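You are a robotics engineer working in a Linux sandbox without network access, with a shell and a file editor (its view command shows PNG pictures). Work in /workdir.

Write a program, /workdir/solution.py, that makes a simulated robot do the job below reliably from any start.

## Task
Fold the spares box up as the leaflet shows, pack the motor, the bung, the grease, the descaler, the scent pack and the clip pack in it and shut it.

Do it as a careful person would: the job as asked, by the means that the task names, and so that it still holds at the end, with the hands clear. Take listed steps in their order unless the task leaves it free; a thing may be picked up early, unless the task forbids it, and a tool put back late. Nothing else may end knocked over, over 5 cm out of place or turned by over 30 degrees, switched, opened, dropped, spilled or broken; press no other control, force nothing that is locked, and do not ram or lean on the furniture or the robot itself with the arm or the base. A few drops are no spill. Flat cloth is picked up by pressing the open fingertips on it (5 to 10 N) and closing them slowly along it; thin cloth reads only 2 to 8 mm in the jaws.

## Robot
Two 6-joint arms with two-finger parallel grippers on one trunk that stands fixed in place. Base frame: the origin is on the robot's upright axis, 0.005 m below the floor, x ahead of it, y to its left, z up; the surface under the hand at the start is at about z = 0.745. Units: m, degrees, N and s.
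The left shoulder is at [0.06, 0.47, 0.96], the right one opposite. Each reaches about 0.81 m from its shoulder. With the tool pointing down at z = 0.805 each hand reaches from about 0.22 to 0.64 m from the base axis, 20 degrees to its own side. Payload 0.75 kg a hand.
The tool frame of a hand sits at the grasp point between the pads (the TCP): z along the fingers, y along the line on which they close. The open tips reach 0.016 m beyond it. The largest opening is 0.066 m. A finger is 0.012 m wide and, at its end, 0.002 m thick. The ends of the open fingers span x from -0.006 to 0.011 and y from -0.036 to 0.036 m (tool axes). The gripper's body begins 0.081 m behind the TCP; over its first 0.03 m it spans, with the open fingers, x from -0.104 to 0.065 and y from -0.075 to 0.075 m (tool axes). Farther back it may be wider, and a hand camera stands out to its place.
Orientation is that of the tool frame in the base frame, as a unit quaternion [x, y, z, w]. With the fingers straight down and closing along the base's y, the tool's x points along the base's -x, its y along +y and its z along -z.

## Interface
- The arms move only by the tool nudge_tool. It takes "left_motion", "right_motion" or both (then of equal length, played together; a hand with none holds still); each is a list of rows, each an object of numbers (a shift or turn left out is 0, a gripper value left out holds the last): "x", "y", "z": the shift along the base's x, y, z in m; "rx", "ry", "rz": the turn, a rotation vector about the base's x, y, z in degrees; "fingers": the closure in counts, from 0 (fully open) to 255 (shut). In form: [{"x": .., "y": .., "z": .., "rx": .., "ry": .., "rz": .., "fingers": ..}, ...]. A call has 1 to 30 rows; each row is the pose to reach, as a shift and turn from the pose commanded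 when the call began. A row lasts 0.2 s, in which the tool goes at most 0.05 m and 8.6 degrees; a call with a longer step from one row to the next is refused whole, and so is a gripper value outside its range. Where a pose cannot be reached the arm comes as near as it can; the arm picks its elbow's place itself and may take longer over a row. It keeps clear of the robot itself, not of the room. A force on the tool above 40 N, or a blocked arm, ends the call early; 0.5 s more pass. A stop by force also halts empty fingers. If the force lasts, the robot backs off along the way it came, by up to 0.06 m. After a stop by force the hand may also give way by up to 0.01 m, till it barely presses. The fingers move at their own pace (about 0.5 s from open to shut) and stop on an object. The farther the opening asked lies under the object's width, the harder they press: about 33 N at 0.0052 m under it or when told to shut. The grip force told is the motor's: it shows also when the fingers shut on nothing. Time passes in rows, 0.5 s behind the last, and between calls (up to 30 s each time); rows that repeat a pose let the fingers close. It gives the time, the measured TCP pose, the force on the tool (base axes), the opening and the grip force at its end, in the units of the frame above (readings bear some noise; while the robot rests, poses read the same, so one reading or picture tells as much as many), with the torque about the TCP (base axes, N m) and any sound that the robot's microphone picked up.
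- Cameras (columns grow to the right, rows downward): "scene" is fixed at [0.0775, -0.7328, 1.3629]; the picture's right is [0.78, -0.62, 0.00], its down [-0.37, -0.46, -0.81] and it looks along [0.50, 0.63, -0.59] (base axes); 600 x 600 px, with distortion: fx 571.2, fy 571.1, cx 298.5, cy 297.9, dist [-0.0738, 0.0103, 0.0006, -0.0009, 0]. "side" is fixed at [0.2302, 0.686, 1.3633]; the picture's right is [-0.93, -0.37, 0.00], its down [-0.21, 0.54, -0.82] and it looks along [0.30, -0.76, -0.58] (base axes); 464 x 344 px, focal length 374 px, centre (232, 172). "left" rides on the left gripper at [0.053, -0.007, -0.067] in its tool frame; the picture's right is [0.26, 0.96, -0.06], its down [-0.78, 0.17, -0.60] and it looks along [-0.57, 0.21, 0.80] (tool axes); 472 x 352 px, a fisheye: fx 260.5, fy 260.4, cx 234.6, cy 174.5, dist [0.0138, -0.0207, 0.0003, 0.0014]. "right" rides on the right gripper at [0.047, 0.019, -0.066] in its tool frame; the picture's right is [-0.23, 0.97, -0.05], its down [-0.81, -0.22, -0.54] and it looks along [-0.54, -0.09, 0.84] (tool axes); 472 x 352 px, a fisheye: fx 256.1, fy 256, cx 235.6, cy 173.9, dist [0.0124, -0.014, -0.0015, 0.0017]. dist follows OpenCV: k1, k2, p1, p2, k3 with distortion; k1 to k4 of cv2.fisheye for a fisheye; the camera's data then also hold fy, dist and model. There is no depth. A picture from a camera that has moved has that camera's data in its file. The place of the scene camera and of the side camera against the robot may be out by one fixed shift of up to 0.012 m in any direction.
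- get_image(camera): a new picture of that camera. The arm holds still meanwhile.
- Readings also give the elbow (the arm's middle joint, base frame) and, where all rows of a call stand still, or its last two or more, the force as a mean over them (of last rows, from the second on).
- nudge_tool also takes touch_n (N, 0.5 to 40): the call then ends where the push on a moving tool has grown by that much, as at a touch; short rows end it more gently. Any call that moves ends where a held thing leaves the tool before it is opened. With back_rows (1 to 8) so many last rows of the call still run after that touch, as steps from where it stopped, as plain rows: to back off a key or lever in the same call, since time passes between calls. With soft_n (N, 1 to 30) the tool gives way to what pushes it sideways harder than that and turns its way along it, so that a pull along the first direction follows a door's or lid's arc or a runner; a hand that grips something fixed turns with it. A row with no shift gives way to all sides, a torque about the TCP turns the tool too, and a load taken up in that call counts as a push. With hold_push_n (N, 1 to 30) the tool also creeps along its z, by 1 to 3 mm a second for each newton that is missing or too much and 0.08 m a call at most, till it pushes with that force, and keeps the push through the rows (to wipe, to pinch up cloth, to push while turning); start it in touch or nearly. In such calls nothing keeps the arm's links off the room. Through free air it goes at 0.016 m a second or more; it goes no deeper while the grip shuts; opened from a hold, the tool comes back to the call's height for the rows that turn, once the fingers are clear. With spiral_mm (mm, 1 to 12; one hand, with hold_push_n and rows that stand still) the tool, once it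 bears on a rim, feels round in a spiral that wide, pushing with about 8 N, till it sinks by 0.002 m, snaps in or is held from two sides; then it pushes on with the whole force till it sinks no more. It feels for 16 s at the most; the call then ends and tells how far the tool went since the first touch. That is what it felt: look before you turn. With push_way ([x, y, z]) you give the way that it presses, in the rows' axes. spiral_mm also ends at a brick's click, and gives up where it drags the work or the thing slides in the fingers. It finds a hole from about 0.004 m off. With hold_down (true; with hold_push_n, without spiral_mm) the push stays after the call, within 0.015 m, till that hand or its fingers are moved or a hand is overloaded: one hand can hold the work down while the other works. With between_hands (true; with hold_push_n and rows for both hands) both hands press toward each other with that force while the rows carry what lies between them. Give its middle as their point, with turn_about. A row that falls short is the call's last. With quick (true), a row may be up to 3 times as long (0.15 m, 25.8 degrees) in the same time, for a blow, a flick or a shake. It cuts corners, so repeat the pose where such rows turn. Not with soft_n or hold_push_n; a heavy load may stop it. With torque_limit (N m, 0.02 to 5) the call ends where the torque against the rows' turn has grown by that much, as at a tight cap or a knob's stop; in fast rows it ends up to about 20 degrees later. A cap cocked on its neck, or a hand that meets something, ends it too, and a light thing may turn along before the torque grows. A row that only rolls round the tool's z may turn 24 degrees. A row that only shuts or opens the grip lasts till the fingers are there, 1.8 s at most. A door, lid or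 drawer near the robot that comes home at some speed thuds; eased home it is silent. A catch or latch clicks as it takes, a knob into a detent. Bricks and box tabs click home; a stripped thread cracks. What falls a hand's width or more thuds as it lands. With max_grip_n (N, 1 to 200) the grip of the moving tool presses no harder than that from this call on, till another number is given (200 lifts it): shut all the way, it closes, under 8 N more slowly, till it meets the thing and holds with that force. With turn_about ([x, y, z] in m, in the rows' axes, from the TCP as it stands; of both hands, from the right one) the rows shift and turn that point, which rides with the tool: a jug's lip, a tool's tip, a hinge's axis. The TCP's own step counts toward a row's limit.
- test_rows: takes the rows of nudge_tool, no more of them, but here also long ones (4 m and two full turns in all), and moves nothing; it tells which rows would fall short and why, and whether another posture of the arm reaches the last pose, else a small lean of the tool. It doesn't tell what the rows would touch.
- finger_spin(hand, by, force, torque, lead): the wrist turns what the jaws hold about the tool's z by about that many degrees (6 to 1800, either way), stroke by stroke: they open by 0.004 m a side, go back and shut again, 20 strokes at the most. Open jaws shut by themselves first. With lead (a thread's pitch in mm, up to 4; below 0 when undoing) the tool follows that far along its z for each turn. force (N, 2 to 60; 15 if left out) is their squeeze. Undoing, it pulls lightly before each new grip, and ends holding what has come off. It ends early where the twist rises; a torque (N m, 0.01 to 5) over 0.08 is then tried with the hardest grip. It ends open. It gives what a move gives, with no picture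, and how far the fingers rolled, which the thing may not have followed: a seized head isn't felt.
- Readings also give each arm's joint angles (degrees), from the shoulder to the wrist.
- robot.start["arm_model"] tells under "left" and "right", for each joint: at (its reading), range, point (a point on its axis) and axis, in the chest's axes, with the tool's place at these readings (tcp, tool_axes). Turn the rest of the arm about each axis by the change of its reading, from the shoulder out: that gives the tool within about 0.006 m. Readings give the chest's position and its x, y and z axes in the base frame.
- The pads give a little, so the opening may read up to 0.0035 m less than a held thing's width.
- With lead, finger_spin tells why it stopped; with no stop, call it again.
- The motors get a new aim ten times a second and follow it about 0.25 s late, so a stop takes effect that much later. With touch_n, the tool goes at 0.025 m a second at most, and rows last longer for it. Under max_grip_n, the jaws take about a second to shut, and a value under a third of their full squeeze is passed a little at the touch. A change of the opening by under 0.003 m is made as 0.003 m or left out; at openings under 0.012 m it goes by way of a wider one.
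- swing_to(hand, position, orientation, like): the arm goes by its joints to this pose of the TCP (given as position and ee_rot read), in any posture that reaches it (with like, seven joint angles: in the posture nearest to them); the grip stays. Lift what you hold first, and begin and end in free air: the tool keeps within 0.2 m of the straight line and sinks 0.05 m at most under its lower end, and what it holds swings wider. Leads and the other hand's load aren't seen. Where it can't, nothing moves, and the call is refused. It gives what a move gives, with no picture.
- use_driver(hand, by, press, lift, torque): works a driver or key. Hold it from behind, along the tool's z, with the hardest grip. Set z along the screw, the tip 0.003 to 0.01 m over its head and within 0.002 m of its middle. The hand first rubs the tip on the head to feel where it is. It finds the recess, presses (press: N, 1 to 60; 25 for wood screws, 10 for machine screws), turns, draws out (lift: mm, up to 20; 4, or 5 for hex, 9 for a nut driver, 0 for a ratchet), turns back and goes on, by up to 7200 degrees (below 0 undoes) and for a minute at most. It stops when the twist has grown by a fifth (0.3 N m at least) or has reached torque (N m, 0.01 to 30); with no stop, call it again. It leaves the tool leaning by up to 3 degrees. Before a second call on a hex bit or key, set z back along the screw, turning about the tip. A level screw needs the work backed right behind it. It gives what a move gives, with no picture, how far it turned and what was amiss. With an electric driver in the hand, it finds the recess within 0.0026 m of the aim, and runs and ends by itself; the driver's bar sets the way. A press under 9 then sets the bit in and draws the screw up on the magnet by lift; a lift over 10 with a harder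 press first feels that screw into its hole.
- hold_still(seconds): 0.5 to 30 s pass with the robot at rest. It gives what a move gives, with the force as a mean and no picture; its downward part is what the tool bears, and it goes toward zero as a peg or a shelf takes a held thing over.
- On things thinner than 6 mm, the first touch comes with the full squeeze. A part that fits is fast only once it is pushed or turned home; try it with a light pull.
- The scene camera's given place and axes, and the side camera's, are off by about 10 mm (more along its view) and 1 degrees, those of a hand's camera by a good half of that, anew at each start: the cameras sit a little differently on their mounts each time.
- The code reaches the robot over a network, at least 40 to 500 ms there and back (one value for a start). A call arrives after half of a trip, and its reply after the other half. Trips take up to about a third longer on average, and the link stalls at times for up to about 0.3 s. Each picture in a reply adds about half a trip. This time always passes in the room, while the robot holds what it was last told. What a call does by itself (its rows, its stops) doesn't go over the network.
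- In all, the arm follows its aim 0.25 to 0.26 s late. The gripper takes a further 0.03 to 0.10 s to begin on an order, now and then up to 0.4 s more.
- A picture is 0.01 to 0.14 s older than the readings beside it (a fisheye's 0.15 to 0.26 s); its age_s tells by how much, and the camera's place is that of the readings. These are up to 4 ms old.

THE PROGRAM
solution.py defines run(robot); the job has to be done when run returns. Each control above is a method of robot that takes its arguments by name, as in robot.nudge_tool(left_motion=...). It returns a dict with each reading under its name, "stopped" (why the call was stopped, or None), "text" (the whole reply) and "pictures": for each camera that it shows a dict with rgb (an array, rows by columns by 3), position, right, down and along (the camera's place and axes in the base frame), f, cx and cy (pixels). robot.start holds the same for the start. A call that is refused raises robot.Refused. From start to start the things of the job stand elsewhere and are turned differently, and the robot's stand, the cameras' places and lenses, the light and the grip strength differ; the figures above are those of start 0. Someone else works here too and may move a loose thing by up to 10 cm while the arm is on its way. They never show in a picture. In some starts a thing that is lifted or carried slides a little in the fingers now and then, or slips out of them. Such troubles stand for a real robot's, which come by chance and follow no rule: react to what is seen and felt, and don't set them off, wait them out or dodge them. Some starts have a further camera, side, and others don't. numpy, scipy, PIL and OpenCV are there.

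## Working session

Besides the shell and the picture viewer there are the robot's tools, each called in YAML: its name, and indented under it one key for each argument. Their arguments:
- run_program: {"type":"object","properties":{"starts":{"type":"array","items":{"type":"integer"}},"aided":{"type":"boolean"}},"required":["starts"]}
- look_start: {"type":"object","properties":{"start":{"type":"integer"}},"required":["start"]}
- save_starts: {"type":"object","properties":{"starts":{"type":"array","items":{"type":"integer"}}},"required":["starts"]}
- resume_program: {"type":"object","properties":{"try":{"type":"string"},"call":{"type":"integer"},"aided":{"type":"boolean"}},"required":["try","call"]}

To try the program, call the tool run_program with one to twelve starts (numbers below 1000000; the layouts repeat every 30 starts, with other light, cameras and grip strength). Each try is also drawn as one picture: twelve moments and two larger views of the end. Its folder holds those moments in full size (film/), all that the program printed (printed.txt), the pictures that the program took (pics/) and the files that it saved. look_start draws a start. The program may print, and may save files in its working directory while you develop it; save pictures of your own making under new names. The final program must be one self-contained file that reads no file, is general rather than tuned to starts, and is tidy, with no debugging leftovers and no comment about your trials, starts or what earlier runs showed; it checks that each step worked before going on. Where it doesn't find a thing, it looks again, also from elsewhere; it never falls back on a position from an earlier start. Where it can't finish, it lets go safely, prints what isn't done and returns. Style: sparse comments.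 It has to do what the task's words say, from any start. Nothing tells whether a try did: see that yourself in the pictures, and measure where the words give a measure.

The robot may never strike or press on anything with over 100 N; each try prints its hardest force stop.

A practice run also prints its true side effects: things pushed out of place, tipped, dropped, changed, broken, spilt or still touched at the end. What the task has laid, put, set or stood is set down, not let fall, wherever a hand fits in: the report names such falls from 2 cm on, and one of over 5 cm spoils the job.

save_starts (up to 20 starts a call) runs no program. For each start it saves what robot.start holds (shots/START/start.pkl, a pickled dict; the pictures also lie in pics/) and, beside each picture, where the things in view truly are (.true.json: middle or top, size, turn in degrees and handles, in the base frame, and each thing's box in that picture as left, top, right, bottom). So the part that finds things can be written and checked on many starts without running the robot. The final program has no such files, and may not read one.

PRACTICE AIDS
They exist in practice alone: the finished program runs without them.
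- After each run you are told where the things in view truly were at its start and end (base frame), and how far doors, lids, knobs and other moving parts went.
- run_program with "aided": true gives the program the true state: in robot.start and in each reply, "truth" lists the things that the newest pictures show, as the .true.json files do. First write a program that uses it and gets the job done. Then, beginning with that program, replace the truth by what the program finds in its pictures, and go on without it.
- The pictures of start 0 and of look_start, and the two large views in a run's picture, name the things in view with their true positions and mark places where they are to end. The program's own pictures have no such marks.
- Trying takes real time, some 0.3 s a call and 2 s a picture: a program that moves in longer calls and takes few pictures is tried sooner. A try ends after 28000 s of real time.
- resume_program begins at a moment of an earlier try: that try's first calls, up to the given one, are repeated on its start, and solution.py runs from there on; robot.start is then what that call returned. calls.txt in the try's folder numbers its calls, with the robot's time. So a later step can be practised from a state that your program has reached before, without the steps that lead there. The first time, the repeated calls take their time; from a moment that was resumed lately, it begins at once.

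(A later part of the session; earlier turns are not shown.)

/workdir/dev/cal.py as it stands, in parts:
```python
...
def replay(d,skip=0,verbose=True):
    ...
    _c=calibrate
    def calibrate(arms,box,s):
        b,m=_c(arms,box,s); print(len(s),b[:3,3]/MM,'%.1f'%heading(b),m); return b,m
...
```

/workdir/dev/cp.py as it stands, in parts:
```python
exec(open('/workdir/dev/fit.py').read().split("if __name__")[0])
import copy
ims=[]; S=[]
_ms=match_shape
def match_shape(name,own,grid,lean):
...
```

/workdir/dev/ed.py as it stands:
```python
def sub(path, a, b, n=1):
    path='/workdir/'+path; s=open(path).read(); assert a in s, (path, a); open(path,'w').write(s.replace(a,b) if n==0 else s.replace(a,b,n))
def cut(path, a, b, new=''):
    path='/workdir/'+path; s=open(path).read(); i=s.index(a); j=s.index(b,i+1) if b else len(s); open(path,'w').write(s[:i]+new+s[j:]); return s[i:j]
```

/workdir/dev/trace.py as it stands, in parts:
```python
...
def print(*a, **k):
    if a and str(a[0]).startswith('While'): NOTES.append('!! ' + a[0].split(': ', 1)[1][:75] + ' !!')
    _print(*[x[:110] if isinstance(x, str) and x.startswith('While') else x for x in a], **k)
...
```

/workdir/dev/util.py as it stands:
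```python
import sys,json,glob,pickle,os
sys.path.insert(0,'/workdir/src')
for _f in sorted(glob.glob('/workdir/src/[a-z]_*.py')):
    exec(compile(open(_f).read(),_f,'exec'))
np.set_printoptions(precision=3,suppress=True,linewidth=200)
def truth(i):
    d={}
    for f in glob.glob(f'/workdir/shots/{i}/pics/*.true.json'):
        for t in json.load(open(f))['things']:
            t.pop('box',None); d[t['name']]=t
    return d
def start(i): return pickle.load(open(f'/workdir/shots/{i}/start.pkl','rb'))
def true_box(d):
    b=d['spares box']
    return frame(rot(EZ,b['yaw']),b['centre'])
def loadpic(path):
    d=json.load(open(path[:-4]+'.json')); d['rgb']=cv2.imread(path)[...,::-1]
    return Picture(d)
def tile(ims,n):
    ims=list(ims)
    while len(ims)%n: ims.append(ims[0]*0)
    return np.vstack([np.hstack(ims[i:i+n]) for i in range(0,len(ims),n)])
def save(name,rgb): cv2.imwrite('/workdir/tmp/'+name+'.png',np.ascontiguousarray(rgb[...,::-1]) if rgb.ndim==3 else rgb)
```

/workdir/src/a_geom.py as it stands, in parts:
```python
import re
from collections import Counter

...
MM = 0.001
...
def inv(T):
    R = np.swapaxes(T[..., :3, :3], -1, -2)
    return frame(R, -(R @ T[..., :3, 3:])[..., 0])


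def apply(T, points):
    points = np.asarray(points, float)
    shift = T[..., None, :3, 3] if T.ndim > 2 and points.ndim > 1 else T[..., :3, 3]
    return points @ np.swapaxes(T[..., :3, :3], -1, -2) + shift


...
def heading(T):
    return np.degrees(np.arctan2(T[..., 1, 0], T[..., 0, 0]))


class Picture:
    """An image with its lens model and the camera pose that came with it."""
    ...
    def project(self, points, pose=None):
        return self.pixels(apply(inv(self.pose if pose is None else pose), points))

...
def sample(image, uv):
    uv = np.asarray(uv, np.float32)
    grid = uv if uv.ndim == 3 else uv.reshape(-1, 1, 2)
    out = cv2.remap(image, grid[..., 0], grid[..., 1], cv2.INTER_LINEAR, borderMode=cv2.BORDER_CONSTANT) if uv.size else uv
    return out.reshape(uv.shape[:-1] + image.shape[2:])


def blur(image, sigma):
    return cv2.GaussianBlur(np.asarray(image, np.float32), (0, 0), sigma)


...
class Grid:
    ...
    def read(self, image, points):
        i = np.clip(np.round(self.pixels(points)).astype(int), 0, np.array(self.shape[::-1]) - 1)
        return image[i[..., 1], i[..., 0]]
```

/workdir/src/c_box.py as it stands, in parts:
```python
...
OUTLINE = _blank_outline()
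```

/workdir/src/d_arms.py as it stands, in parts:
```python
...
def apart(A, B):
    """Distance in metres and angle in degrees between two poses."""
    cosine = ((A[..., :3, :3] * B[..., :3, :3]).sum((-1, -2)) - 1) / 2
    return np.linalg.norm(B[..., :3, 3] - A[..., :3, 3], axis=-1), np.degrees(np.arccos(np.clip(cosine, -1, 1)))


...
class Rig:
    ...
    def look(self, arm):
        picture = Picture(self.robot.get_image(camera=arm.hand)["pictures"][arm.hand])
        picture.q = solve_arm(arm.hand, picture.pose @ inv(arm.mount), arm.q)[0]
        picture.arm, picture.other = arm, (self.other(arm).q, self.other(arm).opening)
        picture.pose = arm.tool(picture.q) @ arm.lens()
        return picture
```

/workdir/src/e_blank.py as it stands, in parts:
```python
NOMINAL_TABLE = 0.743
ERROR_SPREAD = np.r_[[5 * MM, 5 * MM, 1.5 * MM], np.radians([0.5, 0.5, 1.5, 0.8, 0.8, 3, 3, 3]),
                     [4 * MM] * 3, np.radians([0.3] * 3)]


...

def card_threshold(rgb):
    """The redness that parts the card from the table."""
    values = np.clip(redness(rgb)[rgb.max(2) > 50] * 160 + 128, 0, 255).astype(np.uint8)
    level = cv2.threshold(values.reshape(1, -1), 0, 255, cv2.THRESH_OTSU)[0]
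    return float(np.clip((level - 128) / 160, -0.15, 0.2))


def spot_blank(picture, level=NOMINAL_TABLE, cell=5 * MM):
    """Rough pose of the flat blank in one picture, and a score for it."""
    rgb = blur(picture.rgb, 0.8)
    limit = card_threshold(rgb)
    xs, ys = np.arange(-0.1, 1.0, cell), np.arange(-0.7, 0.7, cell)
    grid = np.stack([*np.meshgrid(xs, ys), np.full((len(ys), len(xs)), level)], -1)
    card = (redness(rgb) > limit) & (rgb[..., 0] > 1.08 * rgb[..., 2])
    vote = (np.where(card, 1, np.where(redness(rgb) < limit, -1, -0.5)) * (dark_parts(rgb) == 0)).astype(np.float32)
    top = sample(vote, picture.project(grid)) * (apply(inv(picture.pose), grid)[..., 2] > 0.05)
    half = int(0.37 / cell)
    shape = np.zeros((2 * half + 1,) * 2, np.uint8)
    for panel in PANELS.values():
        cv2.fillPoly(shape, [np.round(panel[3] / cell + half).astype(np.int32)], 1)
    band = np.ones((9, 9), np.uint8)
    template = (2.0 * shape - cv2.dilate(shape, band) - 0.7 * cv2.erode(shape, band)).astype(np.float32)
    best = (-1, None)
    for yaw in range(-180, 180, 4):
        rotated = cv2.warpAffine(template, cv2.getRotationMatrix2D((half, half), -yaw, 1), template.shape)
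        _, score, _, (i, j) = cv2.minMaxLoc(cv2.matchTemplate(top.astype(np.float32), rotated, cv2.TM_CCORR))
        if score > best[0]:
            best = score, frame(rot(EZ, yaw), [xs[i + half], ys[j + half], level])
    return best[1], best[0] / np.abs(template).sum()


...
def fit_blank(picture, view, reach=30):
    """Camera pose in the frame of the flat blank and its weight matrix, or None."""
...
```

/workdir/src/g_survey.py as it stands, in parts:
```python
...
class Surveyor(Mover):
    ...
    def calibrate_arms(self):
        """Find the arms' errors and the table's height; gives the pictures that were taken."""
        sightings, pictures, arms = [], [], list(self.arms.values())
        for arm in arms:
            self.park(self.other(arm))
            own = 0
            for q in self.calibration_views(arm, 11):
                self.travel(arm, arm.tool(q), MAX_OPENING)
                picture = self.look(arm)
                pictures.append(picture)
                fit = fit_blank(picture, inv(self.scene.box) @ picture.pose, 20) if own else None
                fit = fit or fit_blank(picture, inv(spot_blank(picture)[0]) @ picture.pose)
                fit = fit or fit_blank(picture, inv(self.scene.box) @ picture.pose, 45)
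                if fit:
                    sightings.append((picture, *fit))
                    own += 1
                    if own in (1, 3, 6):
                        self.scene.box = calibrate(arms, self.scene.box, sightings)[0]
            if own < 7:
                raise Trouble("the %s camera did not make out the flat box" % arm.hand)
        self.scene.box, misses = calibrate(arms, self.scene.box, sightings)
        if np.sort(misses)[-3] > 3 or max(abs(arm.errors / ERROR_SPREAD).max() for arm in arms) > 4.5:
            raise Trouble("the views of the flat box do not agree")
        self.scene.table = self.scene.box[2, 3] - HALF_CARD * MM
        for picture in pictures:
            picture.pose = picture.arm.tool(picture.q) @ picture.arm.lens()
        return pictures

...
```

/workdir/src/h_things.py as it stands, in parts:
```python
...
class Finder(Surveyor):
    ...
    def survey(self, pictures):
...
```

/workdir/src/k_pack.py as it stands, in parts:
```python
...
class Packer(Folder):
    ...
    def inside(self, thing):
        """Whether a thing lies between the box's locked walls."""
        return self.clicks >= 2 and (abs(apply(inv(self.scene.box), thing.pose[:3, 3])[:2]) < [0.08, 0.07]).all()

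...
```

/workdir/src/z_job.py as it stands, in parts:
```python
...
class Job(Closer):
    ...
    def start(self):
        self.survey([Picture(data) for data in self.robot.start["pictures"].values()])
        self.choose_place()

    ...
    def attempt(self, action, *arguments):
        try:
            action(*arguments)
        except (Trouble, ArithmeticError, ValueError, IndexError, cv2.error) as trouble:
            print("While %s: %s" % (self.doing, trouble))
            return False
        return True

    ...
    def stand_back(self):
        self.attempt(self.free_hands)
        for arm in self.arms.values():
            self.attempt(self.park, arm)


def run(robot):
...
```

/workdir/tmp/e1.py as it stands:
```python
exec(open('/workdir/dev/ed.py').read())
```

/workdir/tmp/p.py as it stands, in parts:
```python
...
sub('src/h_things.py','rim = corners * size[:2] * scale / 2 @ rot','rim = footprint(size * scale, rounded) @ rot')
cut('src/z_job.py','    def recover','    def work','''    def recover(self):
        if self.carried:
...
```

save_starts:
  starts: [117,118,119,120,121,122,123,124,127,133,64,66,67,69,72,75,81,87,89,59]

```text
shots/117: start.pkl, pics/000_scene.true.json, pics/000_right.true.json, pics/000_left.true.json, pics/000_side.true.json
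shots/118: start.pkl, pics/000_scene.true.json, pics/000_right.true.json, pics/000_left.true.json, pics/000_side.true.json
shots/119: start.pkl, pics/000_scene.true.json, pics/000_right.true.json, pics/000_left.true.json, pics/000_side.true.json
shots/120: start.pkl, pics/000_scene.true.json, pics/000_right.true.json, pics/000_left.true.json, pics/000_side.true.json
shots/121: start.pkl, pics/000_scene.true.json, pics/000_right.true.json, pics/000_left.true.json, pics/000_side.true.json
shots/122: start.pkl, pics/000_scene.true.json, pics/000_right.true.json, pics/000_left.true.json, pics/000_side.true.json
shots/123: start.pkl, pics/000_scene.true.json, pics/000_right.true.json, pics/000_left.true.json, pics/000_side.true.json
shots/124: start.pkl, pics/000_scene.true.json, pics/000_right.true.json, pics/000_left.true.json, pics/000_side.true.json
shots/127: start.pkl, pics/000_scene.true.json, pics/000_right.true.json, pics/000_left.true.json, pics/000_side.true.json
shots/133: start.pkl, pics/000_scene.true.json, pics/000_right.true.json, pics/000_left.true.json, pics/000_side.true.json
shots/64: start.pkl, pics/000_scene.true.json, pics/000_right.true.json, pics/000_left.true.json, pics/000_side.true.json
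shots/66: start.pkl, pics/000_scene.true.json, pics/000_right.true.json, pics/000_left.true.json, pics/000_side.true.json
shots/67: start.pkl, pics/000_scene.true.json, pics/000_right.true.json, pics/000_left.true.json, pics/000_side.true.json
shots/69: start.pkl, pics/000_scene.true.json, pics/000_right.true.json, pics/000_left.true.json, pics/000_side.true.json
shots/72: start.pkl, pics/000_scene.true.json, pics/000_right.true.json, pics/000_left.true.json, pics/000_side.true.json
shots/75: start.pkl, pics/000_scene.true.json, pics/000_right.true.json, pics/000_left.true.json, pics/000_side.true.json
shots/81: start.pkl, pics/000_scene.true.json, pics/000_right.true.json, pics/000_left.true.json, pics/000_side.true.json
shots/87: start.pkl, pics/000_scene.true.json, pics/000_right.true.json, pics/000_left.true.json, pics/000_side.true.json
shots/89: start.pkl, pics/000_scene.true.json, pics/000_right.true.json, pics/000_left.true.json, pics/000_side.true.json
shots/59: start.pkl, pics/000_scene.true.json, pics/000_right.true.json, pics/000_left.true.json, pics/000_side.true.json
```

```bash
cd /workdir && cat > dev/cast.py <<'P'
exec(open('/workdir/dev/util.py').read())
rows=[]
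for i in sorted(int(x) for x in os.listdir('/workdir/shots')):
    s=start(i); b=true_box(truth(i))
    for k,x in s['pictures'].items():
        p=Picture(x); out=[]
        for o in (-0.03,0.035):
            uv=p.project(apply(b,OUTLINE[0]+o*OUTLINE[1])); c=sample(p.rgb,uv[p.inside(uv)]).astype(float); c=c[c.max(1)>50] if len(c) else c
            out.append(np.median(c,0) if len(c)>90 else None)
        if out[0] is not None and out[1] is not None: rows.append((i,k,*out))
C=np.array([r[2] for r in rows]); T=np.array([r[3] for r in rows])
f=lambda C:np.column_stack([np.log((C[:,0]+8)/(C[:,1]+8)),np.log((C[:,2]+8)/(C[:,1]+8)),C[:,1]])
print(len(rows)); P=[0,2,16,50,84,98,100]
print('card\n',np.percentile(f(C),P,axis=0).T); print('table\n',np.percentile(f(T),P,axis=0).T); print('diff\n',np.percentile(f(T)-f(C),P,axis=0).T)
for j in np.r_[np.argsort(f(C)[:,0])[:6],np.argsort(f(C)[:,0])[-4:]]: print(*rows[j])
p=loadpic('/workdir/runs/087_start125/pics/042_right.png'); print(p.rgb[120,250],p.rgb[60,60])
P
python3 dev/cast.py
```

```text
340
card
 [[ -0.146   0.053   0.116   0.177   0.247   0.304   0.402]
 [ -0.495  -0.403  -0.336  -0.257  -0.171  -0.102  -0.063]
 [ 85.     97.39  110.    123.    140.    164.22  203.   ]]
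table
 [[ -0.676  -0.389  -0.316  -0.221  -0.142  -0.048   0.124]
 [ -0.465  -0.377  -0.298  -0.22   -0.145  -0.07   -0.008]
 [ 69.     75.78   86.    103.5   123.    149.22  167.   ]]
diff
 [[ -0.634  -0.546  -0.478  -0.405  -0.33   -0.217  -0.045]
 [ -0.26   -0.099  -0.035   0.031   0.106   0.184   0.238]
 [-69.    -50.61  -35.    -20.     -4.      6.     17.   ]]
125 right [119. 139. 128.] [ 51.5 109.  108. ]
206 scene [ 98.  100.5  72. ] [79. 94. 73.]
69 scene [155. 152. 128.] [107. 158. 125.]
103 right [163. 156. 124.] [114.5 154.  119. ]
5 side [146. 139. 108.] [112. 145. 108.]
21 left [161. 153. 132.] [110. 135. 112.]
7 right [156. 111.  85.] [87.5 96.  82. ]
81 scene [176. 124.  94.] [74.5 83.5 69. ]
203 scene [138.  91.  63.] [87. 95. 71.]
203 side [149.  97.  63.] [90. 94. 66.]
[118 139 129] [31 77 71]
```

```bash
cd /workdir && cat > dev/cal2.py <<'P'
import sys
argv=sys.argv; __name__='x'
exec(open('/workdir/dev/cal.py').read())
import io,contextlib
_c=calibrate; log=[]
def calibrate(arms,box,s):
    b,m=_c(arms,box,s); log.append((b,m)); return b,m
E=[]
for s in argv[1:]:
    d=[d for d in sorted(glob.glob('/workdir/runs/*_start'+s)) if len(glob.glob(d+'/pics/0[0-6]*.png'))>18][0]; log.clear()
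    with contextlib.redirect_stdout(io.StringIO()): job=replay(d)
    t=''
    try: job.calibrate_arms()
    except Exception as e: t=repr(e)
    T=true_box(truth(int(s))); b,m=log[-1]
    print(s,len(m),np.sort(m)[-3:],(b-T)[:3,3]/MM,'worst %.0f'%max(apart(b,T)[0]/MM for b,_ in log),'z',np.array([a.errors[13]/MM for a in job.arms.values()]),t,flush=True)
    if not t or 'agree' in t: E+=[a.errors/ERROR_SPREAD for a in job.arms.values()]
print(np.sqrt(np.mean(np.square(E),0))); print(np.abs(E).max(0))
P
python3 - <<'P'
exec(open('/workdir/dev/ed.py').read())
sub('src/a_geom.py','import re\n','import copy\nimport re\n')
sub('src/e_blank.py','''                     [4 * MM] * 3, np.radians([0.3] * 3)]
''','''                     [4 * MM, 4 * MM, 7 * MM], np.radians([0.3] * 3)]
CARD_COLOUR = np.float32([150, 123, 93])
''')
sub('src/e_blank.py','''def card_threshold(''','''def balanced(picture, box):
    """A copy of the picture in which the flat blank has its usual colour."""
    seen = sample(blur(picture.rgb, 2), picture.project(apply(box, OUTLINE[0] * [0.5, 0.7, 1]))) + 1
    card = np.median(seen[seen[:, 0] >= 0.7 * np.percentile(seen[:, 0], 90)], 0)
    picture = copy.copy(picture)
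    picture.rgb = picture.rgb * np.clip(CARD_COLOUR / card, 0.5, 2)
    return picture


def card_threshold(''')
sub('src/e_blank.py','def spot_blank(picture, level=NOMINAL_TABLE, cell=5 * MM):','def spot_blank(picture, yaws=range(-180, 180, 4), level=NOMINAL_TABLE, cell=5 * MM):')
sub('src/e_blank.py','''    best = (-1, None)
    for yaw in range(-180, 180, 4):''','''    best = (-np.inf, None)
    for yaw in yaws:''')
sub('src/e_blank.py','''def calibrate(arms''','''def sight_blank(picture, box, exact):
    """Like fit_blank, for a blank that lies at about that pose, or all but exactly there."""
    picture = balanced(picture, box)
    spotted = spot_blank(picture, heading(box) + np.arange(-24, 25, 4))[0]
    for guess, reach in [(box, 20)] * exact + [(spotted, 30), (box, 45)]:
        fit = fit_blank(picture, inv(guess) @ picture.pose, reach)
        if fit and np.all(np.less(apart(picture.pose @ inv(fit[0]), box), (0.15, 25))):
            return fit
    return None


def calibrate(arms''')
cut('src/g_survey.py','                fit = fit_blank(picture, inv(self.scene.box) @ picture.pose, 20) if own','                if fit:\n','                fit = sight_blank(picture, self.scene.box, own > 0)\n')
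sub('src/g_survey.py','> 4.5:','> 6:')
P
grep -n "spot_blank" src/*.py; export OMP_NUM_THREADS=1; time timeout 570 python3 dev/cal2.py 114 125 126 96 97 98 99 100 101 102 103 104 105 106 107 108 109 110 111 112 113 115 116 117 118 119 120 121 122 123 124 127 133 64 66 67 69 72 75 81 87 89 59
```

```text
src/e_blank.py:33:def spot_blank(picture, yaws=range(-180, 180, 4), level=NOMINAL_TABLE, cell=5 * MM):
src/e_blank.py:109:    spotted = spot_blank(picture, heading(box) + np.arange(-24, 25, 4))[0]
src/g_survey.py:64:        for box, _, picture in sorted(((*spot_blank(p), p) for p in pictures), key=lambda s: -s[1]):
114 17 [1.3 1.4 1.4] [0.9 7.2 0.3] worst 15 z [-4.5 -2. ] Trouble('the right camera did not make out the flat box')
125 14 [1.  1.  1.1] [-1.4 -3.7 -1.3] worst 12 z [-2.8  5.8] Trouble('the right camera did not make out the flat box')
126 22 [1.5 1.7 1.8] [-2.1  1.  -1.1] worst 21 z [-20.1  -3.1] 
96 22 [1.5 1.5 1.6] [-2.1  0.6 -1.3] worst 19 z [ 5.5 -0.4] 
97 22 [1.3 1.5 1.6] [ 3.1  4.3 -0.7] worst 14 z [-3.3  7.1] 
98 22 [1.2 1.6 1.9] [-4.7  1.4 -0.7] worst 8 z [ 3.5 -1.1] 
99 22 [1.3 1.5 1.7] [1.3 0.6 0.1] worst 18 z [3.1 6.7] 
100 22 [ 1.4  1.9 12.7] [-5.3 -1.9  0.5] worst 33 z [ 1.6 -5.6] 
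101 22 [1.4 1.4 1.6] [-3.5 -1.3 -1.2] worst 15 z [ -1.9 -11.6] 
102 22 [1.4 2.1 3. ] [-4.6 -1.1 -1.1] worst 16 z [1.9 9.4] 
103 22 [1.5 1.6 1.6] [ 0.7 -0.9 -1.7] worst 41 z [-4.  -9.3] 
104 22 [1.3 1.4 1.5] [4.5 1.2 0.3] worst 13 z [9.6 2.4] 
105 22 [1.4 1.4 1.5] [ 0.  -1.4 -0.1] worst 11 z [ 1.6 -1.1] 
106 22 [1.3 1.4 1.5] [-4.1  0.8 -1.7] worst 10 z [ 2.4 -8.6] 
107 22 [1.5 1.5 1.7] [ 1.6  1.8 -0.9] worst 15 z [-0.  10.2] 
108 22 [1.2 1.7 2.4] [ 1.3  4.5 -0.6] worst 15 z [ 6.1 -1.1] 
109 22 [1.7 1.7 2.2] [ 3.1 -4.9  0. ] worst 9 z [1.3 0.3] 
110 22 [1.5 1.7 1.8] [ 0.5 -0.6  0.3] worst 6 z [-0.6  2. ] 
111 22 [1.5 1.7 2.8] [ 0.8 -7.3 -0.1] worst 22 z [-10.5  -2.3] 
112 22 [1.5 1.6 1.9] [-1.5  9.7  0.7] worst 13 z [ -7.8 -12. ] 
113 21 [1.5 1.6 7.8] [ 2.6  0.2 -0.1] worst 20 z [ 2.6 -0.9] 
115 22 [1.3 1.3 1.6] [ 3.5 -2.6  0.5] worst 9 z [3.9 9. ] 
116 22 [1.6 1.7 2.1] [-1.3 -0.1  0.2] worst 24 z [-5.5  9.9] 
117 22 [1.2 1.5 2.2] [-0.1 -2.2 -0.3] worst 10 z [-5.1  3.2] 
118 22 [1.2 1.3 2.6] [ 4.4  3.8 -0.3] worst 20 z [7.8 3.3] 
119 22 [1.7 1.8 1.9] [-3.4 -4.3 -0.5] worst 21 z [2.9 4.1] 
120 22 [1.4 1.6 1.8] [ 4.9 -1.2 -0.3] worst 20 z [-4.8  6.9] 
121 22 [1.5 1.6 1.7] [-0.1  1.5 -0.6] worst 26 z [4.1 0.6] 
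122 22 [1.4 1.5 1.8] [-0.8 -5.7  0.1] worst 12 z [-2.2 -7. ] 
123 22 [1.6 1.8 2. ] [ 1.3 -1.   0.9] worst 32 z [-6.9 -0.9] 
124 22 [1.6 1.6 1.7] [ 2.1 -0.1 -1. ] worst 7 z [-5.8 -4.2] 
127 22 [1.3 1.4 1.6] [ 3.3  3.9 -0.2] worst 11 z [ 0.9 -0.2] 
133 22 [1.5 1.6 1.7] [ 0.3 -0.6 -0.8] worst 34 z [ 4.5 -7.1] 
64 22 [1.6 1.6 1.7] [ 1.8  0.  -1.5] worst 7 z [-2.6 -8.2] 
66 22 [1.3 1.5 1.7] [-2.9  1.3 -0.4] worst 19 z [ 1.3 -1. ] 
67 22 [1.4 1.5 1.8] [ 3.8  4.4 -1.3] worst 13 z [ 10.7 -13.8] 
69 22 [1.5 1.5 1.9] [ 1.2 -0.2  0.9] worst 16 z [-1.3  3.3] 
72 22 [1.4 1.8 1.9] [-5.  -1.  -0.5] worst 9 z [-1.  -2.6] 
75 22 [1.8 1.8 1.9] [-0.  -1.5 -0.3] worst 6 z [ 5.3 -3.4] 
81 22 [1.5 1.6 1.7] [-1.2 -6.4 -0.9] worst 26 z [  7.2 -11.8] 
87 22 [1.6 1.7 2.1] [-0.9 -1.5 -0.2] worst 11 z [ 8.  11.4] 
89 22 [1.1 1.3 1.4] [-3.8 -4.   0.1] worst 25 z [15.8 -7.5] 
59 22 [1.7 1.8 1.9] [-3.6 -4.2 -0.6] worst 29 z [-7.5  5. ] 
[0.1 0.3 0.4 0.5 0.7 0.5 0.4 0.4 0.8 0.4 0.8 0.8 0.8 0.9 1.  1.  0.7]
[0.4 0.6 0.8 1.2 1.5 1.5 1.1 0.9 2.4 1.  1.6 1.8 1.7 2.9 2.7 2.4 1.5]
real	2m28.497s
user	2m25.810s
sys	0m1.649s
```

```bash
cd /workdir && python3 - <<'P'
exec(open('/workdir/dev/ed.py').read())
if 'get_image' not in open('/workdir/src/z_job.py').read():
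    sub('src/z_job.py','''        self.survey([Picture(data) for data in self.robot.start["pictures"].values()])
''','''        for arm in self.arms.values():
            arm.errors = np.zeros_like(arm.errors)
        self.survey([Picture(self.robot.get_image(camera=name)["pictures"][name]) for name in self.robot.start["pictures"]])
''')
    sub('src/z_job.py','except (Trouble, ArithmeticError, ValueError, IndexError, cv2.error) as trouble','except Exception as trouble')
P
sed -n '/def plan_crimp/,/def plan_drag\|def drag_box/p' src/m_walls.py | head -120; sed -n '/def plan_turn\|def turn_panel/,/def lift_lid/p' src/n_lid.py | head -70
```

```text
    def plan_crimp(self, arm, name, angle):
        """One fingertip pins the card to the table, and the other finger draws a side wall or a wing over toward it."""
        parent, rest, length = PANELS[name][0], self.scene.angles[name], extent(name, [name])[1][0]
        foot = max(7 * MM - length, length * np.cos(np.radians(rest)) + 8 * MM - MAX_OPENING)
        angle = min(angle, 131 - np.degrees(np.arcsin(0.8 * foot / length)))
        keys = [(1, rest, 90, 0.06), (1, rest, 90, 0), (0.5, rest, 90, 0), (0, rest, 90, 0),
                (0, max(rest, 80), 94, 0), (0, 95, 105, 0), (0, 110, 117, 0), (0, 122, 125, 0), (0, angle, 125, 0)]
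        frames, openings, states = [], [], []
        for raised, bend, hand, height in keys:
            across, pin = -rot(EZ, hand)[:, 1], np.array([foot, height + 2.5 * MM, 0])
            way = -rot(EZ, max(hand, bend))[:, 1]
            span = (rot(EZ, bend) @ [length, -HALF_CARD * MM, 0] - pin) @ way / (across @ way)
            openings.append(MAX_OPENING if hand == 90 else min(span, MAX_OPENING))
            states.append({name: bend, **{n: raised * self.scene.angles[n] for n in ("back", "lid") if parent == "lid"}})
            frames.append(self.scene.crease(name, states[-1]) @ frame(rot(EZ, hand), pin + across * openings[-1] / 2))
        spots = -name[1] * np.array([225, 205] if parent == "lid" else [50, 35, 20, 0, -25])
        return self.plan_jaws(arm, np.array(frames), spots, openings, states, ("table", parent, name), None)

    def crimp(self, name, angle):
        stroke = self.single_handed(lambda arm: self.plan_crimp(arm, name, angle))
        arm, poses, openings = stroke.arm, stroke.poses, stroke.openings
        self.follow(arm, poses[1:4], np.outer([0, -0.5, -2], EZ), rest=0)
        press = -17 * EZ
        self.lean(arm, press, 0.5)
        for part in (slice(4, 6), slice(6, 7), slice(7, 8)):
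            self.follow(arm, poses[part], press, step=0.004, turn=3, opening=openings[part], rest=0)
            press = -EZ * np.clip(27 - np.linalg.norm(arm.force) - press[2], 6, 17)
        self.follow(arm, poses[8:], press, step=0.002, opening=openings[8:], rest=15)
        self.bends[name] = stroke.states[-1][name]
        self.scene.angles.update({**stroke.states[-1], name: sprung_back(self.bends[name])})
        outward = shift(self.scene.crease(name)[:3, 0] * 7 * MM)
        self.follow(arm, outward @ [*poses[7:2:-1], shift(0.06 * EZ) @ poses[3]], np.outer([0.75, 0.7, 0.6, 0.35, 0, 0], press),
                    opening=[*openings[7:2:-1], MAX_OPENING])
        self.inspect(arm, *(with_ears(name[1]) if name in SIDES else stroke.states[-1]))

    def slide_held(self, arm, place):
        T = arm.tool()
        self.follow(arm, [place @ inv(self.scene.box) @ T], step=0.006, turn=2, rest=3)
        box = arm.tool() @ inv(T) @ self.scene.box
        self.scene.box = flat(*box[:2, 3], place[2, 3], heading(box))

    def drag_box(self):
    def plan_turn(self, arm, name, spots, angle):
        """The jaws take a flap of the raised lid at a spot (radius, place along the crease) and turn it."""
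        start, back = self.scene.angles[name], self.scene.angles["back"]
        grips, at = pairs(leaning(85), np.insert(np.array(spots, float) * MM, 1, 0, 1))
        best = None
        for short, sink in ((s, k) for s in (0, 10, 20, 30) for k in (0, 0.5, 0.9)):
            states = [{name: start + t * (angle - short - start), "back": back * (1 - sink * t * t)}
                      for t in (0, *np.linspace(0, 1, 7))]
            turns = np.array([self.scene.crease(name, s) @ frame(rot(EZ, s[name])) for s in states])
            paths = turns @ placed(grips, TIP, at)[:, None]
            paths[:, 0] = paths[:, 0] @ shift(-0.04 * EZ)
            merit = -0.5 * grips[:, 2, 2] ** 2 - 3 * np.linalg.norm(at - at[0], axis=1) - short / 25 - sink / 10
            i, score = self.choose(arm, paths, merit, [0.036] * 2 + [3 * MM] * 6, states, [name], 0, self.beside(arm),
                                   best.score if best else -np.inf)
            if i is not None:
                best = Stroke(arm, paths[i], 0.036, score, name=name, states=states)
        return best

    def turn_panel(self, name, angle):
        arm, spots = self.aft, (0, 20, -20) if name == "flap" else [-name[1] * y for y in (250, 230, 205)]
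        self.withdraw(self.fore)
        stroke = needed(self.plan_turn(arm, name, [(28, spot) for spot in spots], angle))
        angles = np.array([state[name] for state in stroke.states])
        self.approach(stroke)
        self.pinch(stroke)
        self.follow(arm, stroke.poses[2:], turn=5, rest=6)
        last = int(np.argmin(abs(angles - sprung_back(angles[-1] - 8))))
        self.scene.angles.update(stroke.states[last])
        self.follow(arm, stroke.poses[-2:last - 1:-1])
        self.fingers(arm, 0.02)
        arm.holds = None
        self.follow(arm, [shift(EZ * 0.03) @ stroke.poses[last] @ shift(-0.04 * EZ)])
        self.inspect(arm, name, "back", "lid")

    def plan_raise(self, arm):
        """The jaws take a wing and lift the lid by it."""
        best = None
        for name, angle in ((wing, a) for a in (85, 75, 65, 55) for wing in WINGS):
            states = [{}] + [{"back": a} for a in np.linspace(self.scene.angles["back"], angle, 7)]
            grips, at = pairs(leaning(85), [np.array([28, 0, -name[1] * y]) * MM for y in (225, 205, 190)])
            turns = np.array([self.scene.crease(name, s) for s in states]) @ frame(rot(EZ, self.scene.angles[name]))
            paths = turns @ placed(grips, TIP, at)[:, None]
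            paths[:, 0] = shift(0.035 * EZ) @ paths[:, 0]
            i, score = self.choose(arm, paths, (angle - 85) / 25 - 0.5 * grips[:, 2, 2] ** 2, [0.024] * 2 + [3 * MM] * 6,
                                   states, [name], 0, self.beside(arm), best.score if best else -np.inf)
            if i is not None:
                best = Stroke(arm, paths[i], 0.024, score, name=name)
        return best

    def lift_lid(self):
```

```bash
cd /workdir && grep -h -B1 -A1 "jaws missed the card" runs/0[678]*/trace.txt | cut -c1-200 | head -20; grep -h "raise_back\|turn_panel" runs/085_start10[567]/trace.txt | cut -c1-170; python3 - <<'P'
import glob,cv2,numpy as np
ims=[]
for r in ('086_start117','087_start127'):
    pics=sorted(glob.glob('runs/%s/pics/*.png'%r),key=lambda p:int(p.split('/')[-1].split('_')[0]))
    print(r,[p.split('/')[-1][:-4] for p in pics[-30:]])
P
sed -n '/def confirm/,/^    def [a-z]/p' src/i_track.py
```

```text
#563 pack clip pack L-4.0 [390 13 3]
#581 turn_panel W- 125 L-2.4 f0.76 !! the jaws missed the card !! [390 13 3]
#586 recover  [405 -5 4] back=25 W-=61 W+=56
#393 raise_back  R-0.0 [404 11 2] inner=102 back=32
#547 turn_panel W+ 125 L-1.0 f0.77 [402 11 2] W+=57
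#558 turn_panel W- 125 L-2.2 f0.77 [403 12 1] W-=50
#568 turn_panel flap 135 L-0.2 f0.76 [406 12 2] back=16 flap=67
#470 raise_back  R-0.0 [398 15 1] back=32
#653 turn_panel W+ 125 L-1.0 f0.81 [395 14 -0] S+=91 W+=57
#666 turn_panel W- 125 L-1.9 f0.81 [396 14 -0] W-=52
#677 turn_panel flap 135 L-0.2 f0.88 [396 14 -0] back=16 flap=67
#559 raise_back  R-0.0 [400 15 3] back=32
#711 turn_panel W+ 125 L-0.9 f0.79 [399 14 2] W+=58
#722 turn_panel W- 125 L-2.5 f0.79 [400 15 2] W-=57
#732 turn_panel flap 135 L-0.2 f0.87 [401 14 3] back=17 flap=68
086_start117 ['529_left', '532_right', '537_right', '551_right', '553_right', '559_right', '573_right', '576_left', '580_left', '595_left', '598_right', '606_left', '608_right', '610_right', '615_right', '623_left', '626_right', '634_left', '636_right', '646_left', '648_right', '658_left', '661_right', '671_left', '673_right', '683_left', '686_right', '707_left', '709_right', '711_right']
087_start127 ['596_left', '600_right', '606_right', '619_right', '622_right', '628_right', '642_right', '645_left', '647_left', '659_left', '662_left', '671_right', '673_left', '675_left', '680_left', '689_right', '692_left', '700_right', '702_left', '711_right', '713_left', '723_right', '726_left', '735_right', '738_left', '749_right', '751_left', '773_right', '775_left', '777_left']
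    def confirm(self, arm):
        box = self.glance(arm)[0]
        if apart(box, self.scene.box)[0] > 0.01:
            self.scene.box = box
            raise Trouble("the box is not where it was")
```

```bash
cd /workdir && sed -n '594,616p' runs/086_start117/calls.txt | tr '\n' ';'; python3 - <<'P'
import glob,cv2,numpy as np
ims=[]
for r,ns in (('086_start117',['598_right','608_right','615_right']),('087_start127',['662_left','673_left','680_left'])):
    for n in ns:
        a=cv2.imread('runs/%s/pics/%s.png'%(r,n))[30:330,90:410]; a=cv2.resize(a,None,fx=1.35,fy=1.35,interpolation=cv2.INTER_CUBIC); cv2.putText(a,n,(4,16),0,.5,(0,255,255),1); ims.append(a)
cv2.imwrite('tmp/c117.png',np.vstack([np.hstack(ims[i:i+3]) for i in (0,3)]))
P
sed -n '/def glance/,$p' src/i_track.py
```

```text
594 1529.2 s nudge_tool;595 1530.3 s nudge_tool;596 1534.2 s nudge_tool;597 1536.4 s nudge_tool;598 1540.5 s nudge_tool;599 1543.3 s nudge_tool;600 1543.4 s get_image;601 1555.4 s nudge_tool;602 1557.8 s nudge_tool;603 1557.8 s get_image;604 1560.2 s nudge_tool;605 1561.6 s nudge_tool;606 1564.0 s nudge_tool;607 1565.5 s nudge_tool;608 1567.0 s nudge_tool;609 1571.8 s nudge_tool;610 1575.9 s nudge_tool;611 1579.1 s nudge_tool;612 1579.2 s get_image;613 1588.7 s nudge_tool;614 1588.8 s get_image;615 1590.6 s nudge_tool;616 1591.7 s nudge_tool;    def glance(self, arm, *names):
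        """The box's place and folds as they seem from where the hand is."""
        scene = self.scene
        box, angles, found = read_box([Sight(self.develop(self.look(arm)), scene)], scene.box, scene.angles, names, WIDE_SEARCH)
        return (box, angles) if found > 0.7 else (scene.box, scene.angles)

    def confirm(self, arm):
        box = self.glance(arm)[0]
        if apart(box, self.scene.box)[0] > 0.01:
            self.scene.box = box
            raise Trouble("the box is not where it was")
```

View /workdir/tmp/c117.png

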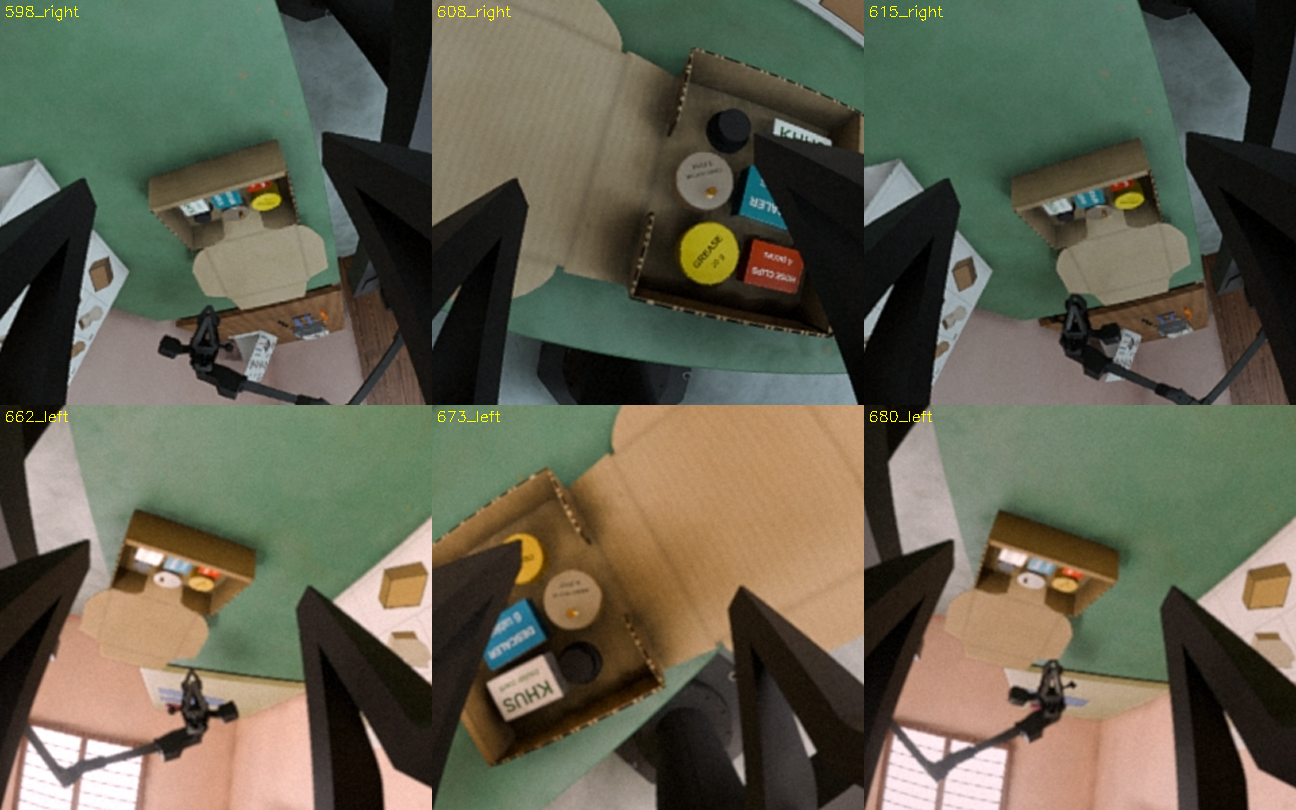

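```bash
cd /workdir && sed -n '/def raise_back/,/def plan_turn/p' src/n_lid.py; sed -n '/def inspect/,/def glance/p' src/i_track.py; sed -n '/def watch_lid/,/^    def /p' src/n_lid.py; grep -h "raise_back" runs/0[78]*/trace.txt | grep -o "back=[0-9]*\|lid=[-0-9]*" | sort | uniq -c | tr '\n' ' '
```

```text
    def inspect(self, arm, *names, doubtful=False):
        """Note the box's place and the named folds; a poor fit or an unexpected fold calls for further looks."""
        scene, sights = self.scene, []
        for enough in (0.88, 0.8, 0.65):
            sights.append(self.view_box(arm, names, sights))
            box, angles, found = read_box(sights, scene.box, scene.angles, names, WIDE_SEARCH if doubtful else 0.04)
            doubtful |= found <= enough or any(abs(angles[name] - scene.angles[name]) > 18 for name in names)
            if found > enough and len(sights) > doubtful:
                scene.box = box
                return scene.angles.update(angles)
        raise Trouble("the box was not made out")

    def glance(self, arm, *names):
    def watch_lid(self):
        """See from afar whether the lid has sprung up, before a hand goes over the box."""
        self.park(self.aft)
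        self.park(self.fore)
        (box, seen), angles = self.glance(self.aft, "back", "lid", "flap"), self.scene.angles
        if abs(seen["back"] + seen["lid"] - angles["back"] - angles["lid"]) > 20:
            self.scene.box = box
            angles.update(back=seen["back"], lid=seen["lid"], flap=seen["flap"])

    def shut_lid(self):
      1 back=10       1 back=11       1 back=14       2 back=31      23 back=32      10 back=33       2 back=34 
```

```bash
cd /workdir && sed -n '/def raise_back/,/^    def [a-q]/p' src/m_walls.py; sed -n '/def view_box/,/def inspect/p' src/i_track.py; grep -h -A8 "raise_back" runs/0[78]*/trace.txt | grep -A9 "raise_back.*back=1[0-9]" | grep -v " pack " | cut -c1-160
```

```text
    def raise_back(self):
        arm = self.fore
        if arm.holds != "front":
            self.let_go(arm)
            self.withdraw(self.aft)
            stroke = needed(self.plan_pinch(arm, "front", FRONT + FRONT_EARS, [(33, 3.3, 0), (48, 3.3, 0)], 0.035))
            self.approach(stroke, exact=True)
            self.pinch(stroke, 6 * MM, 12 * MM)
        panels, radius = (LID, 225) if self.scene.angles["flap"] < 20 else (LID[:2], 195)
        self.scene.angles["lid"] = 0
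        self.tip_and_sweep(arm, "front", "back", panels, [(radius, 0)], 100)
    def view_box(self, arm, names, taken):
        """A sight of the whole box that runs along the named panels and is unlike those already taken."""
        scene, named = self.scene, [k for k, name in enumerate(PANELS) if name in names or not names]
        frames = posed(scene.box, scene.angles)
        points = line_points(frames)
        wanted = [part[np.linspace(0, len(part) - 1, 40, dtype=int)] for part in (points[LINE_CUT], points[np.isin(LINE_PANELS, named)])]
        target = 0.6 * wanted[1].mean(0) + 0.4 * scene.box[:3, 3]

        def merit(ways):
            slant = bool(names) * ((ways @ frames[named, :3, 2].T) ** 2).mean(1)
            return -5 * ways[:, 2] - 4 * slant - sum(20 * np.maximum(ways @ unit(target - s.eye), 0.85) for s in taken)

        return Sight(self.develop(self.view(arm, target, 0.24 + 0.02 * len(taken), merit, np.vstack(wanted))), scene)

    def inspect(self, arm, *names, doubtful=False):
#624 raise_back  R-0.0 f0.82 L-0.3 [406 -7 5] back=11
#640 raise_back  L-0.2 [407 -7 5] back=14
#647 raise_back  L-0.2 [407 -6 5]
#656 raise_back  L-0.2 [407 -6 5] W-=54
#663 raise_back  L-0.2 [407 -7 5]
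#672 raise_back  L-0.2 [407 -6 5]
#681 raise_back  L-0.2 [407 -6 5] W-=51
#690 raise_back  L-0.2 [407 -7 5]
#700 raise_back  L-0.2 [407 -7 5] back=10
#709 raise_back  L-0.3 [408 -7 5]
#716 raise_back  L-0.3 [408 -7 5] W-=48
#723 raise_back  L-0.3 [409 -7 4]
#730 raise_back  L-0.2 [408 -8 5]
--
#417 raise_back  R-0.0 L-0.4 [400 16 2] back=34
```

```bash
cd /workdir && cat > solution.py <<'P'
def run(robot):
    print({k: v for k, v in robot.start.items() if k.startswith("left_")})
    for c in ("left", "right", "side"):
        try: robot.get_image(camera=c)
        except Exception as e: print(e)
    print(robot.hold_still(seconds=1)["left_opening"])
P
```

```text
(no output)
```

resume_program:
  try: "086_start117"
  call: 605

```text
start 117: the program ran to its end; ended at 1563 s after 4 calls; force stops 0; side effects: spares lid is still touched; picture: runs/091_start117/film.png
truly, at the start (base frame, m): spares box middle [0.446, 0.0, 0.743], turned -19.0 degrees; motor middle [0.328, -0.28, 0.757], turned -156.0 degrees; spares box inside top [0.446, 0.001, 0.744], turned -19.0 degrees; bung middle [0.517, 0.531, 0.752], turned 174.0 degrees; grease middle [0.552, 0.4, 0.753], turned 17.0 degrees; descaler middle [0.456, -0.313, 0.753], turned -124.0 degrees; scent pack middle [0.412, -0.216, 0.755], turned -19.0 degrees; clip pack middle [0.34, 0.51, 0.751], turned 7.0 degrees; spares box left lid wing middle [0.415, 0.236, 0.743], turned to 0.0 degrees (shut 90.0, open 0.0); spares box lid flap middle [0.547, 0.289, 0.743], turned to 0.0 degrees (shut 90.0, open 0.0); spares box lid middle [0.514, 0.197, 0.743], turned to 0.0 degrees (shut 90.0, open 0.0); spares box left back ear middle [0.37, 0.139, 0.743], turned to 0.0 degrees (shut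 90.0, open 0.0); spares box back wall middle [0.481, 0.101, 0.743], turned to -0.0 degrees (shut 90.0, open 0.0); spares box left front ear middle [0.3, -0.063, 0.743], turned to -0.0 degrees (shut 90.0, open 0.0); spares box left side middle [0.335, 0.038, 0.743], turned to 0.0 degrees (shut 90.0, open 0.0); spares box right lid wing middle [0.616, 0.165, 0.743], turned to 0.0 degrees (shut 90.0, open 0.0)
truly, at the end (base frame, m): spares box middle [0.405, 0.015, 0.743], turned 3.0 degrees; motor middle [0.405, 0.058, 0.76], turned 120.0 degrees; spares box inside top [0.405, 0.017, 0.744], turned 3.0 degrees; bung middle [0.457, 0.046, 0.755], turned 146.0 degrees; grease middle [0.353, 0.04, 0.756], turned -25.0 degrees; descaler middle [0.409, -0.006, 0.756], turned 90.0 degrees; scent pack middle [0.456, -0.014, 0.758], turned -88.0 degrees; clip pack middle [0.357, -0.018, 0.754], turned 93.0 degrees; spares box left lid wing middle [0.295, 0.223, 0.757], turned to 47.3 degrees (shut 90.0, open 0.0); spares box lid middle [0.395, 0.224, 0.743], turned to 0.0 degrees (shut 90.0, open 0.0); spares box lid flap middle [0.391, 0.308, 0.762], turned to 68.1 degrees (shut 90.0, open 0.0); spares box back wall middle [0.4, 0.122, 0.743], turned to -0.0 degrees (shut 90.0, open 0.0); spares box left back ear middle [0.338, 0.09, 0.769], turned to 90.8 degrees (shut 90.0, open 0.0); spares box right lid wing middle [0.481, 0.232, 0.762], turned to 91.4 degrees (shut 90.0, open 0.0); spares box right back ear middle [0.465, 0.096, 0.769], turned to 91.2 degrees (shut 90.0, open 0.0); spares box left side middle [0.313, 0.011, 0.768], turned to 88.7 degrees (shut 90.0, open 0.0)
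truly, parts that move: spares box left lid wing turns from 90 (shut) to 0 (open) degrees: 0 at the start, -0.3 to 94.7 on the way, 47.3 at the end; spares box lid flap turns from 90 (shut) to 0 (open) degrees: 0 at the start, 0 to 134.1 on the way, 68.1 at the end; spares box lid turns from 90 (shut) to 0 (open) degrees: 0 at the start, -1.6 to 3.2 on the way, 0 at the end; spares box left back ear turns from 90 (shut) to 0 (open) degrees: 0 at the start, -27.9 to 163.9 on the way, 90.8 at the end; spares box back wall turns from 90 (shut) to 0 (open) degrees: -0 at the start, -0.1 to 28.6 on the way, -0 at the end; spares box left front ear turns from 90 (shut) to 0 (open) degrees: -0 at the start, -27.9 to 154.1 on the way, 89.7 at the end; spares box left side turns from 90 (shut) to 0 (open) degrees: 0 at the start, 0 to 146.9 on the way, 88.7 at the end; spares box right lid wing turns from 90 (shut) to 0 (open) degrees: 0 at the start, -1 to 159.9 on the way, 91.4 at the end
{'left_position': [0.3013, 0.2382, 0.7586], 'left_ee_rot': [0.715, -0.699, 0.015, -0.016], 'left_force': [-1.8, 1.5, 23.9], 'left_wrist_torque': [0.17, -0.64, 0.12], 'left_opening': 0.0653, 'left_gripper_force': 0.1, 'left_joint angles': [45.0, 22.8, 0.0, 125.5, -3.7, 30.0, 139.4], 'left_elbow': [0.181, 0.349, 1.2142]}
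0.0653
```

```bash
cd /workdir && python3 - <<'P'
import glob
r='runs/086_start117'
pics=sorted(glob.glob(r+'/pics/*.png'),key=lambda p:int(p.split('/')[-1].split('_')[0])); pics=[p for p in pics if '/000_' not in p]
L=open(r+'/calls.txt').read().splitlines(); g=[l for l in L if 'get_image' in l]
print(len(pics),len(g))
for p,l in zip(pics,g):
    if '598_' in p: n=int(l.split()[0]); print(L[n-3:n+9])
P
```

```text
112 112
['540 1355.2 s nudge_tool', '541 1356.3 s nudge_tool', '542 1356.3 s get_image', '543 1358.3 s nudge_tool', '544 1359.5 s nudge_tool', '545 1360.2 s nudge_tool', '546 1361.4 s nudge_tool', '547 1362.9 s nudge_tool', '548 1364.7 s nudge_tool', '549 1368.7 s nudge_tool', '550 1368.7 s get_image', '551 1378.3 s nudge_tool']
```

resume_program:
  try: "086_start117"
  call: 544

```text
start 117: the program ran to its end; ended at 1361 s after 4 calls; force stops 0; side effects: none; picture: runs/092_start117/film.png
truly, at the start (base frame, m): spares box middle [0.446, 0.0, 0.743], turned -19.0 degrees; motor middle [0.328, -0.28, 0.757], turned -156.0 degrees; spares box inside top [0.446, 0.001, 0.744], turned -19.0 degrees; bung middle [0.517, 0.531, 0.752], turned 174.0 degrees; grease middle [0.552, 0.4, 0.753], turned 17.0 degrees; descaler middle [0.456, -0.313, 0.753], turned -124.0 degrees; scent pack middle [0.412, -0.216, 0.755], turned -19.0 degrees; clip pack middle [0.34, 0.51, 0.751], turned 7.0 degrees; spares box left lid wing middle [0.415, 0.236, 0.743], turned to 0.0 degrees (shut 90.0, open 0.0); spares box lid flap middle [0.547, 0.289, 0.743], turned to 0.0 degrees (shut 90.0, open 0.0); spares box lid middle [0.514, 0.197, 0.743], turned to 0.0 degrees (shut 90.0, open 0.0); spares box left back ear middle [0.37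, 0.139, 0.743], turned to 0.0 degrees (shut 90.0, open 0.0); spares box back wall middle [0.481, 0.101, 0.743], turned to -0.0 degrees (shut 90.0, open 0.0); spares box left front ear middle [0.3, -0.063, 0.743], turned to -0.0 degrees (shut 90.0, open 0.0); spares box left side middle [0.335, 0.038, 0.743], turned to 0.0 degrees (shut 90.0, open 0.0); spares box right lid wing middle [0.616, 0.165, 0.743], turned to 0.0 degrees (shut 90.0, open 0.0)
truly, at the end (base frame, m): spares box middle [0.402, 0.018, 0.743], turned 2.0 degrees; motor middle [0.403, 0.061, 0.76], turned 120.0 degrees; spares box inside top [0.402, 0.02, 0.744], turned 2.0 degrees; bung middle [0.455, 0.048, 0.755], turned 146.0 degrees; grease middle [0.35, 0.044, 0.756], turned -26.0 degrees; descaler middle [0.406, -0.003, 0.756], turned 90.0 degrees; scent pack middle [0.453, -0.013, 0.758], turned -89.0 degrees; clip pack middle [0.354, -0.015, 0.754], turned 92.0 degrees; spares box right lid wing middle [0.502, 0.221, 0.8], turned to 0.1 degrees (shut 90.0, open 0.0); spares box lid flap middle [0.393, 0.302, 0.841], turned to 1.4 degrees (shut 90.0, open 0.0); spares box lid middle [0.396, 0.214, 0.799], turned to -1.2 degrees (shut 90.0, open 0.0); spares box right back ear middle [0.463, 0.098, 0.769], turned to 91.2 degrees (shut 90.0, open 0.0); spares box back wall middle [0.399, 0.122, 0.754], turned to 26.7 degrees (shut 90.0, open 0.0); spares box left lid wing middle [0.289, 0.213, 0.8], turned to 0.0 degrees (shut 90.0, open 0.0); spares box right side middle [0.494, 0.021, 0.768], turned to 88.6 degrees (shut 90.0, open 0.0); spares box left back ear middle [0.336, 0.093, 0.769], turned to 90.9 degrees (shut 90.0, open 0.0)
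truly, parts that move: spares box left lid wing turns from 90 (shut) to 0 (open) degrees: 0 at the start, 0 to 0 on the way, 0 at the end; spares box lid flap turns from 90 (shut) to 0 (open) degrees: 0 at the start, 0 to 1.5 on the way, 1.4 at the end; spares box lid turns from 90 (shut) to 0 (open) degrees: 0 at the start, -1.2 to 3.2 on the way, -1.2 at the end; spares box left back ear turns from 90 (shut) to 0 (open) degrees: 0 at the start, -27.9 to 163.9 on the way, 90.9 at the end; spares box back wall turns from 90 (shut) to 0 (open) degrees: -0 at the start, -0.1 to 28.6 on the way, 26.7 at the end; spares box left front ear turns from 90 (shut) to 0 (open) degrees: -0 at the start, -27.9 to 154.1 on the way, 89.7 at the end; spares box left side turns from 90 (shut) to 0 (open) degrees: 0 at the start, 0 to 146.9 on the way, 88.7 at the end; spares box right lid wing turns from 90 (shut) to 0 (open) degrees: 0 at the start, 0 to 0.1 on the way, 0.1 at the end
{'left_position': [0.5137, 0.2511, 0.8405], 'left_ee_rot': [0.066, 0.879, -0.444, -0.158], 'left_force': [-3.1, 0.1, 1.9], 'left_mean force': [-1.12, 0.32, 2.17], 'left_wrist_torque': [-0.01, -0.04, 0.15], 'left_opening': 0.0, 'left_gripper_force': 26.4, 'left_joint angles': [7.4, 50.2, 0.0, 70.9, 53.1, 85.2, -19.3], 'left_elbow': [0.326, 0.436, 1.1061]}
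0.0
```

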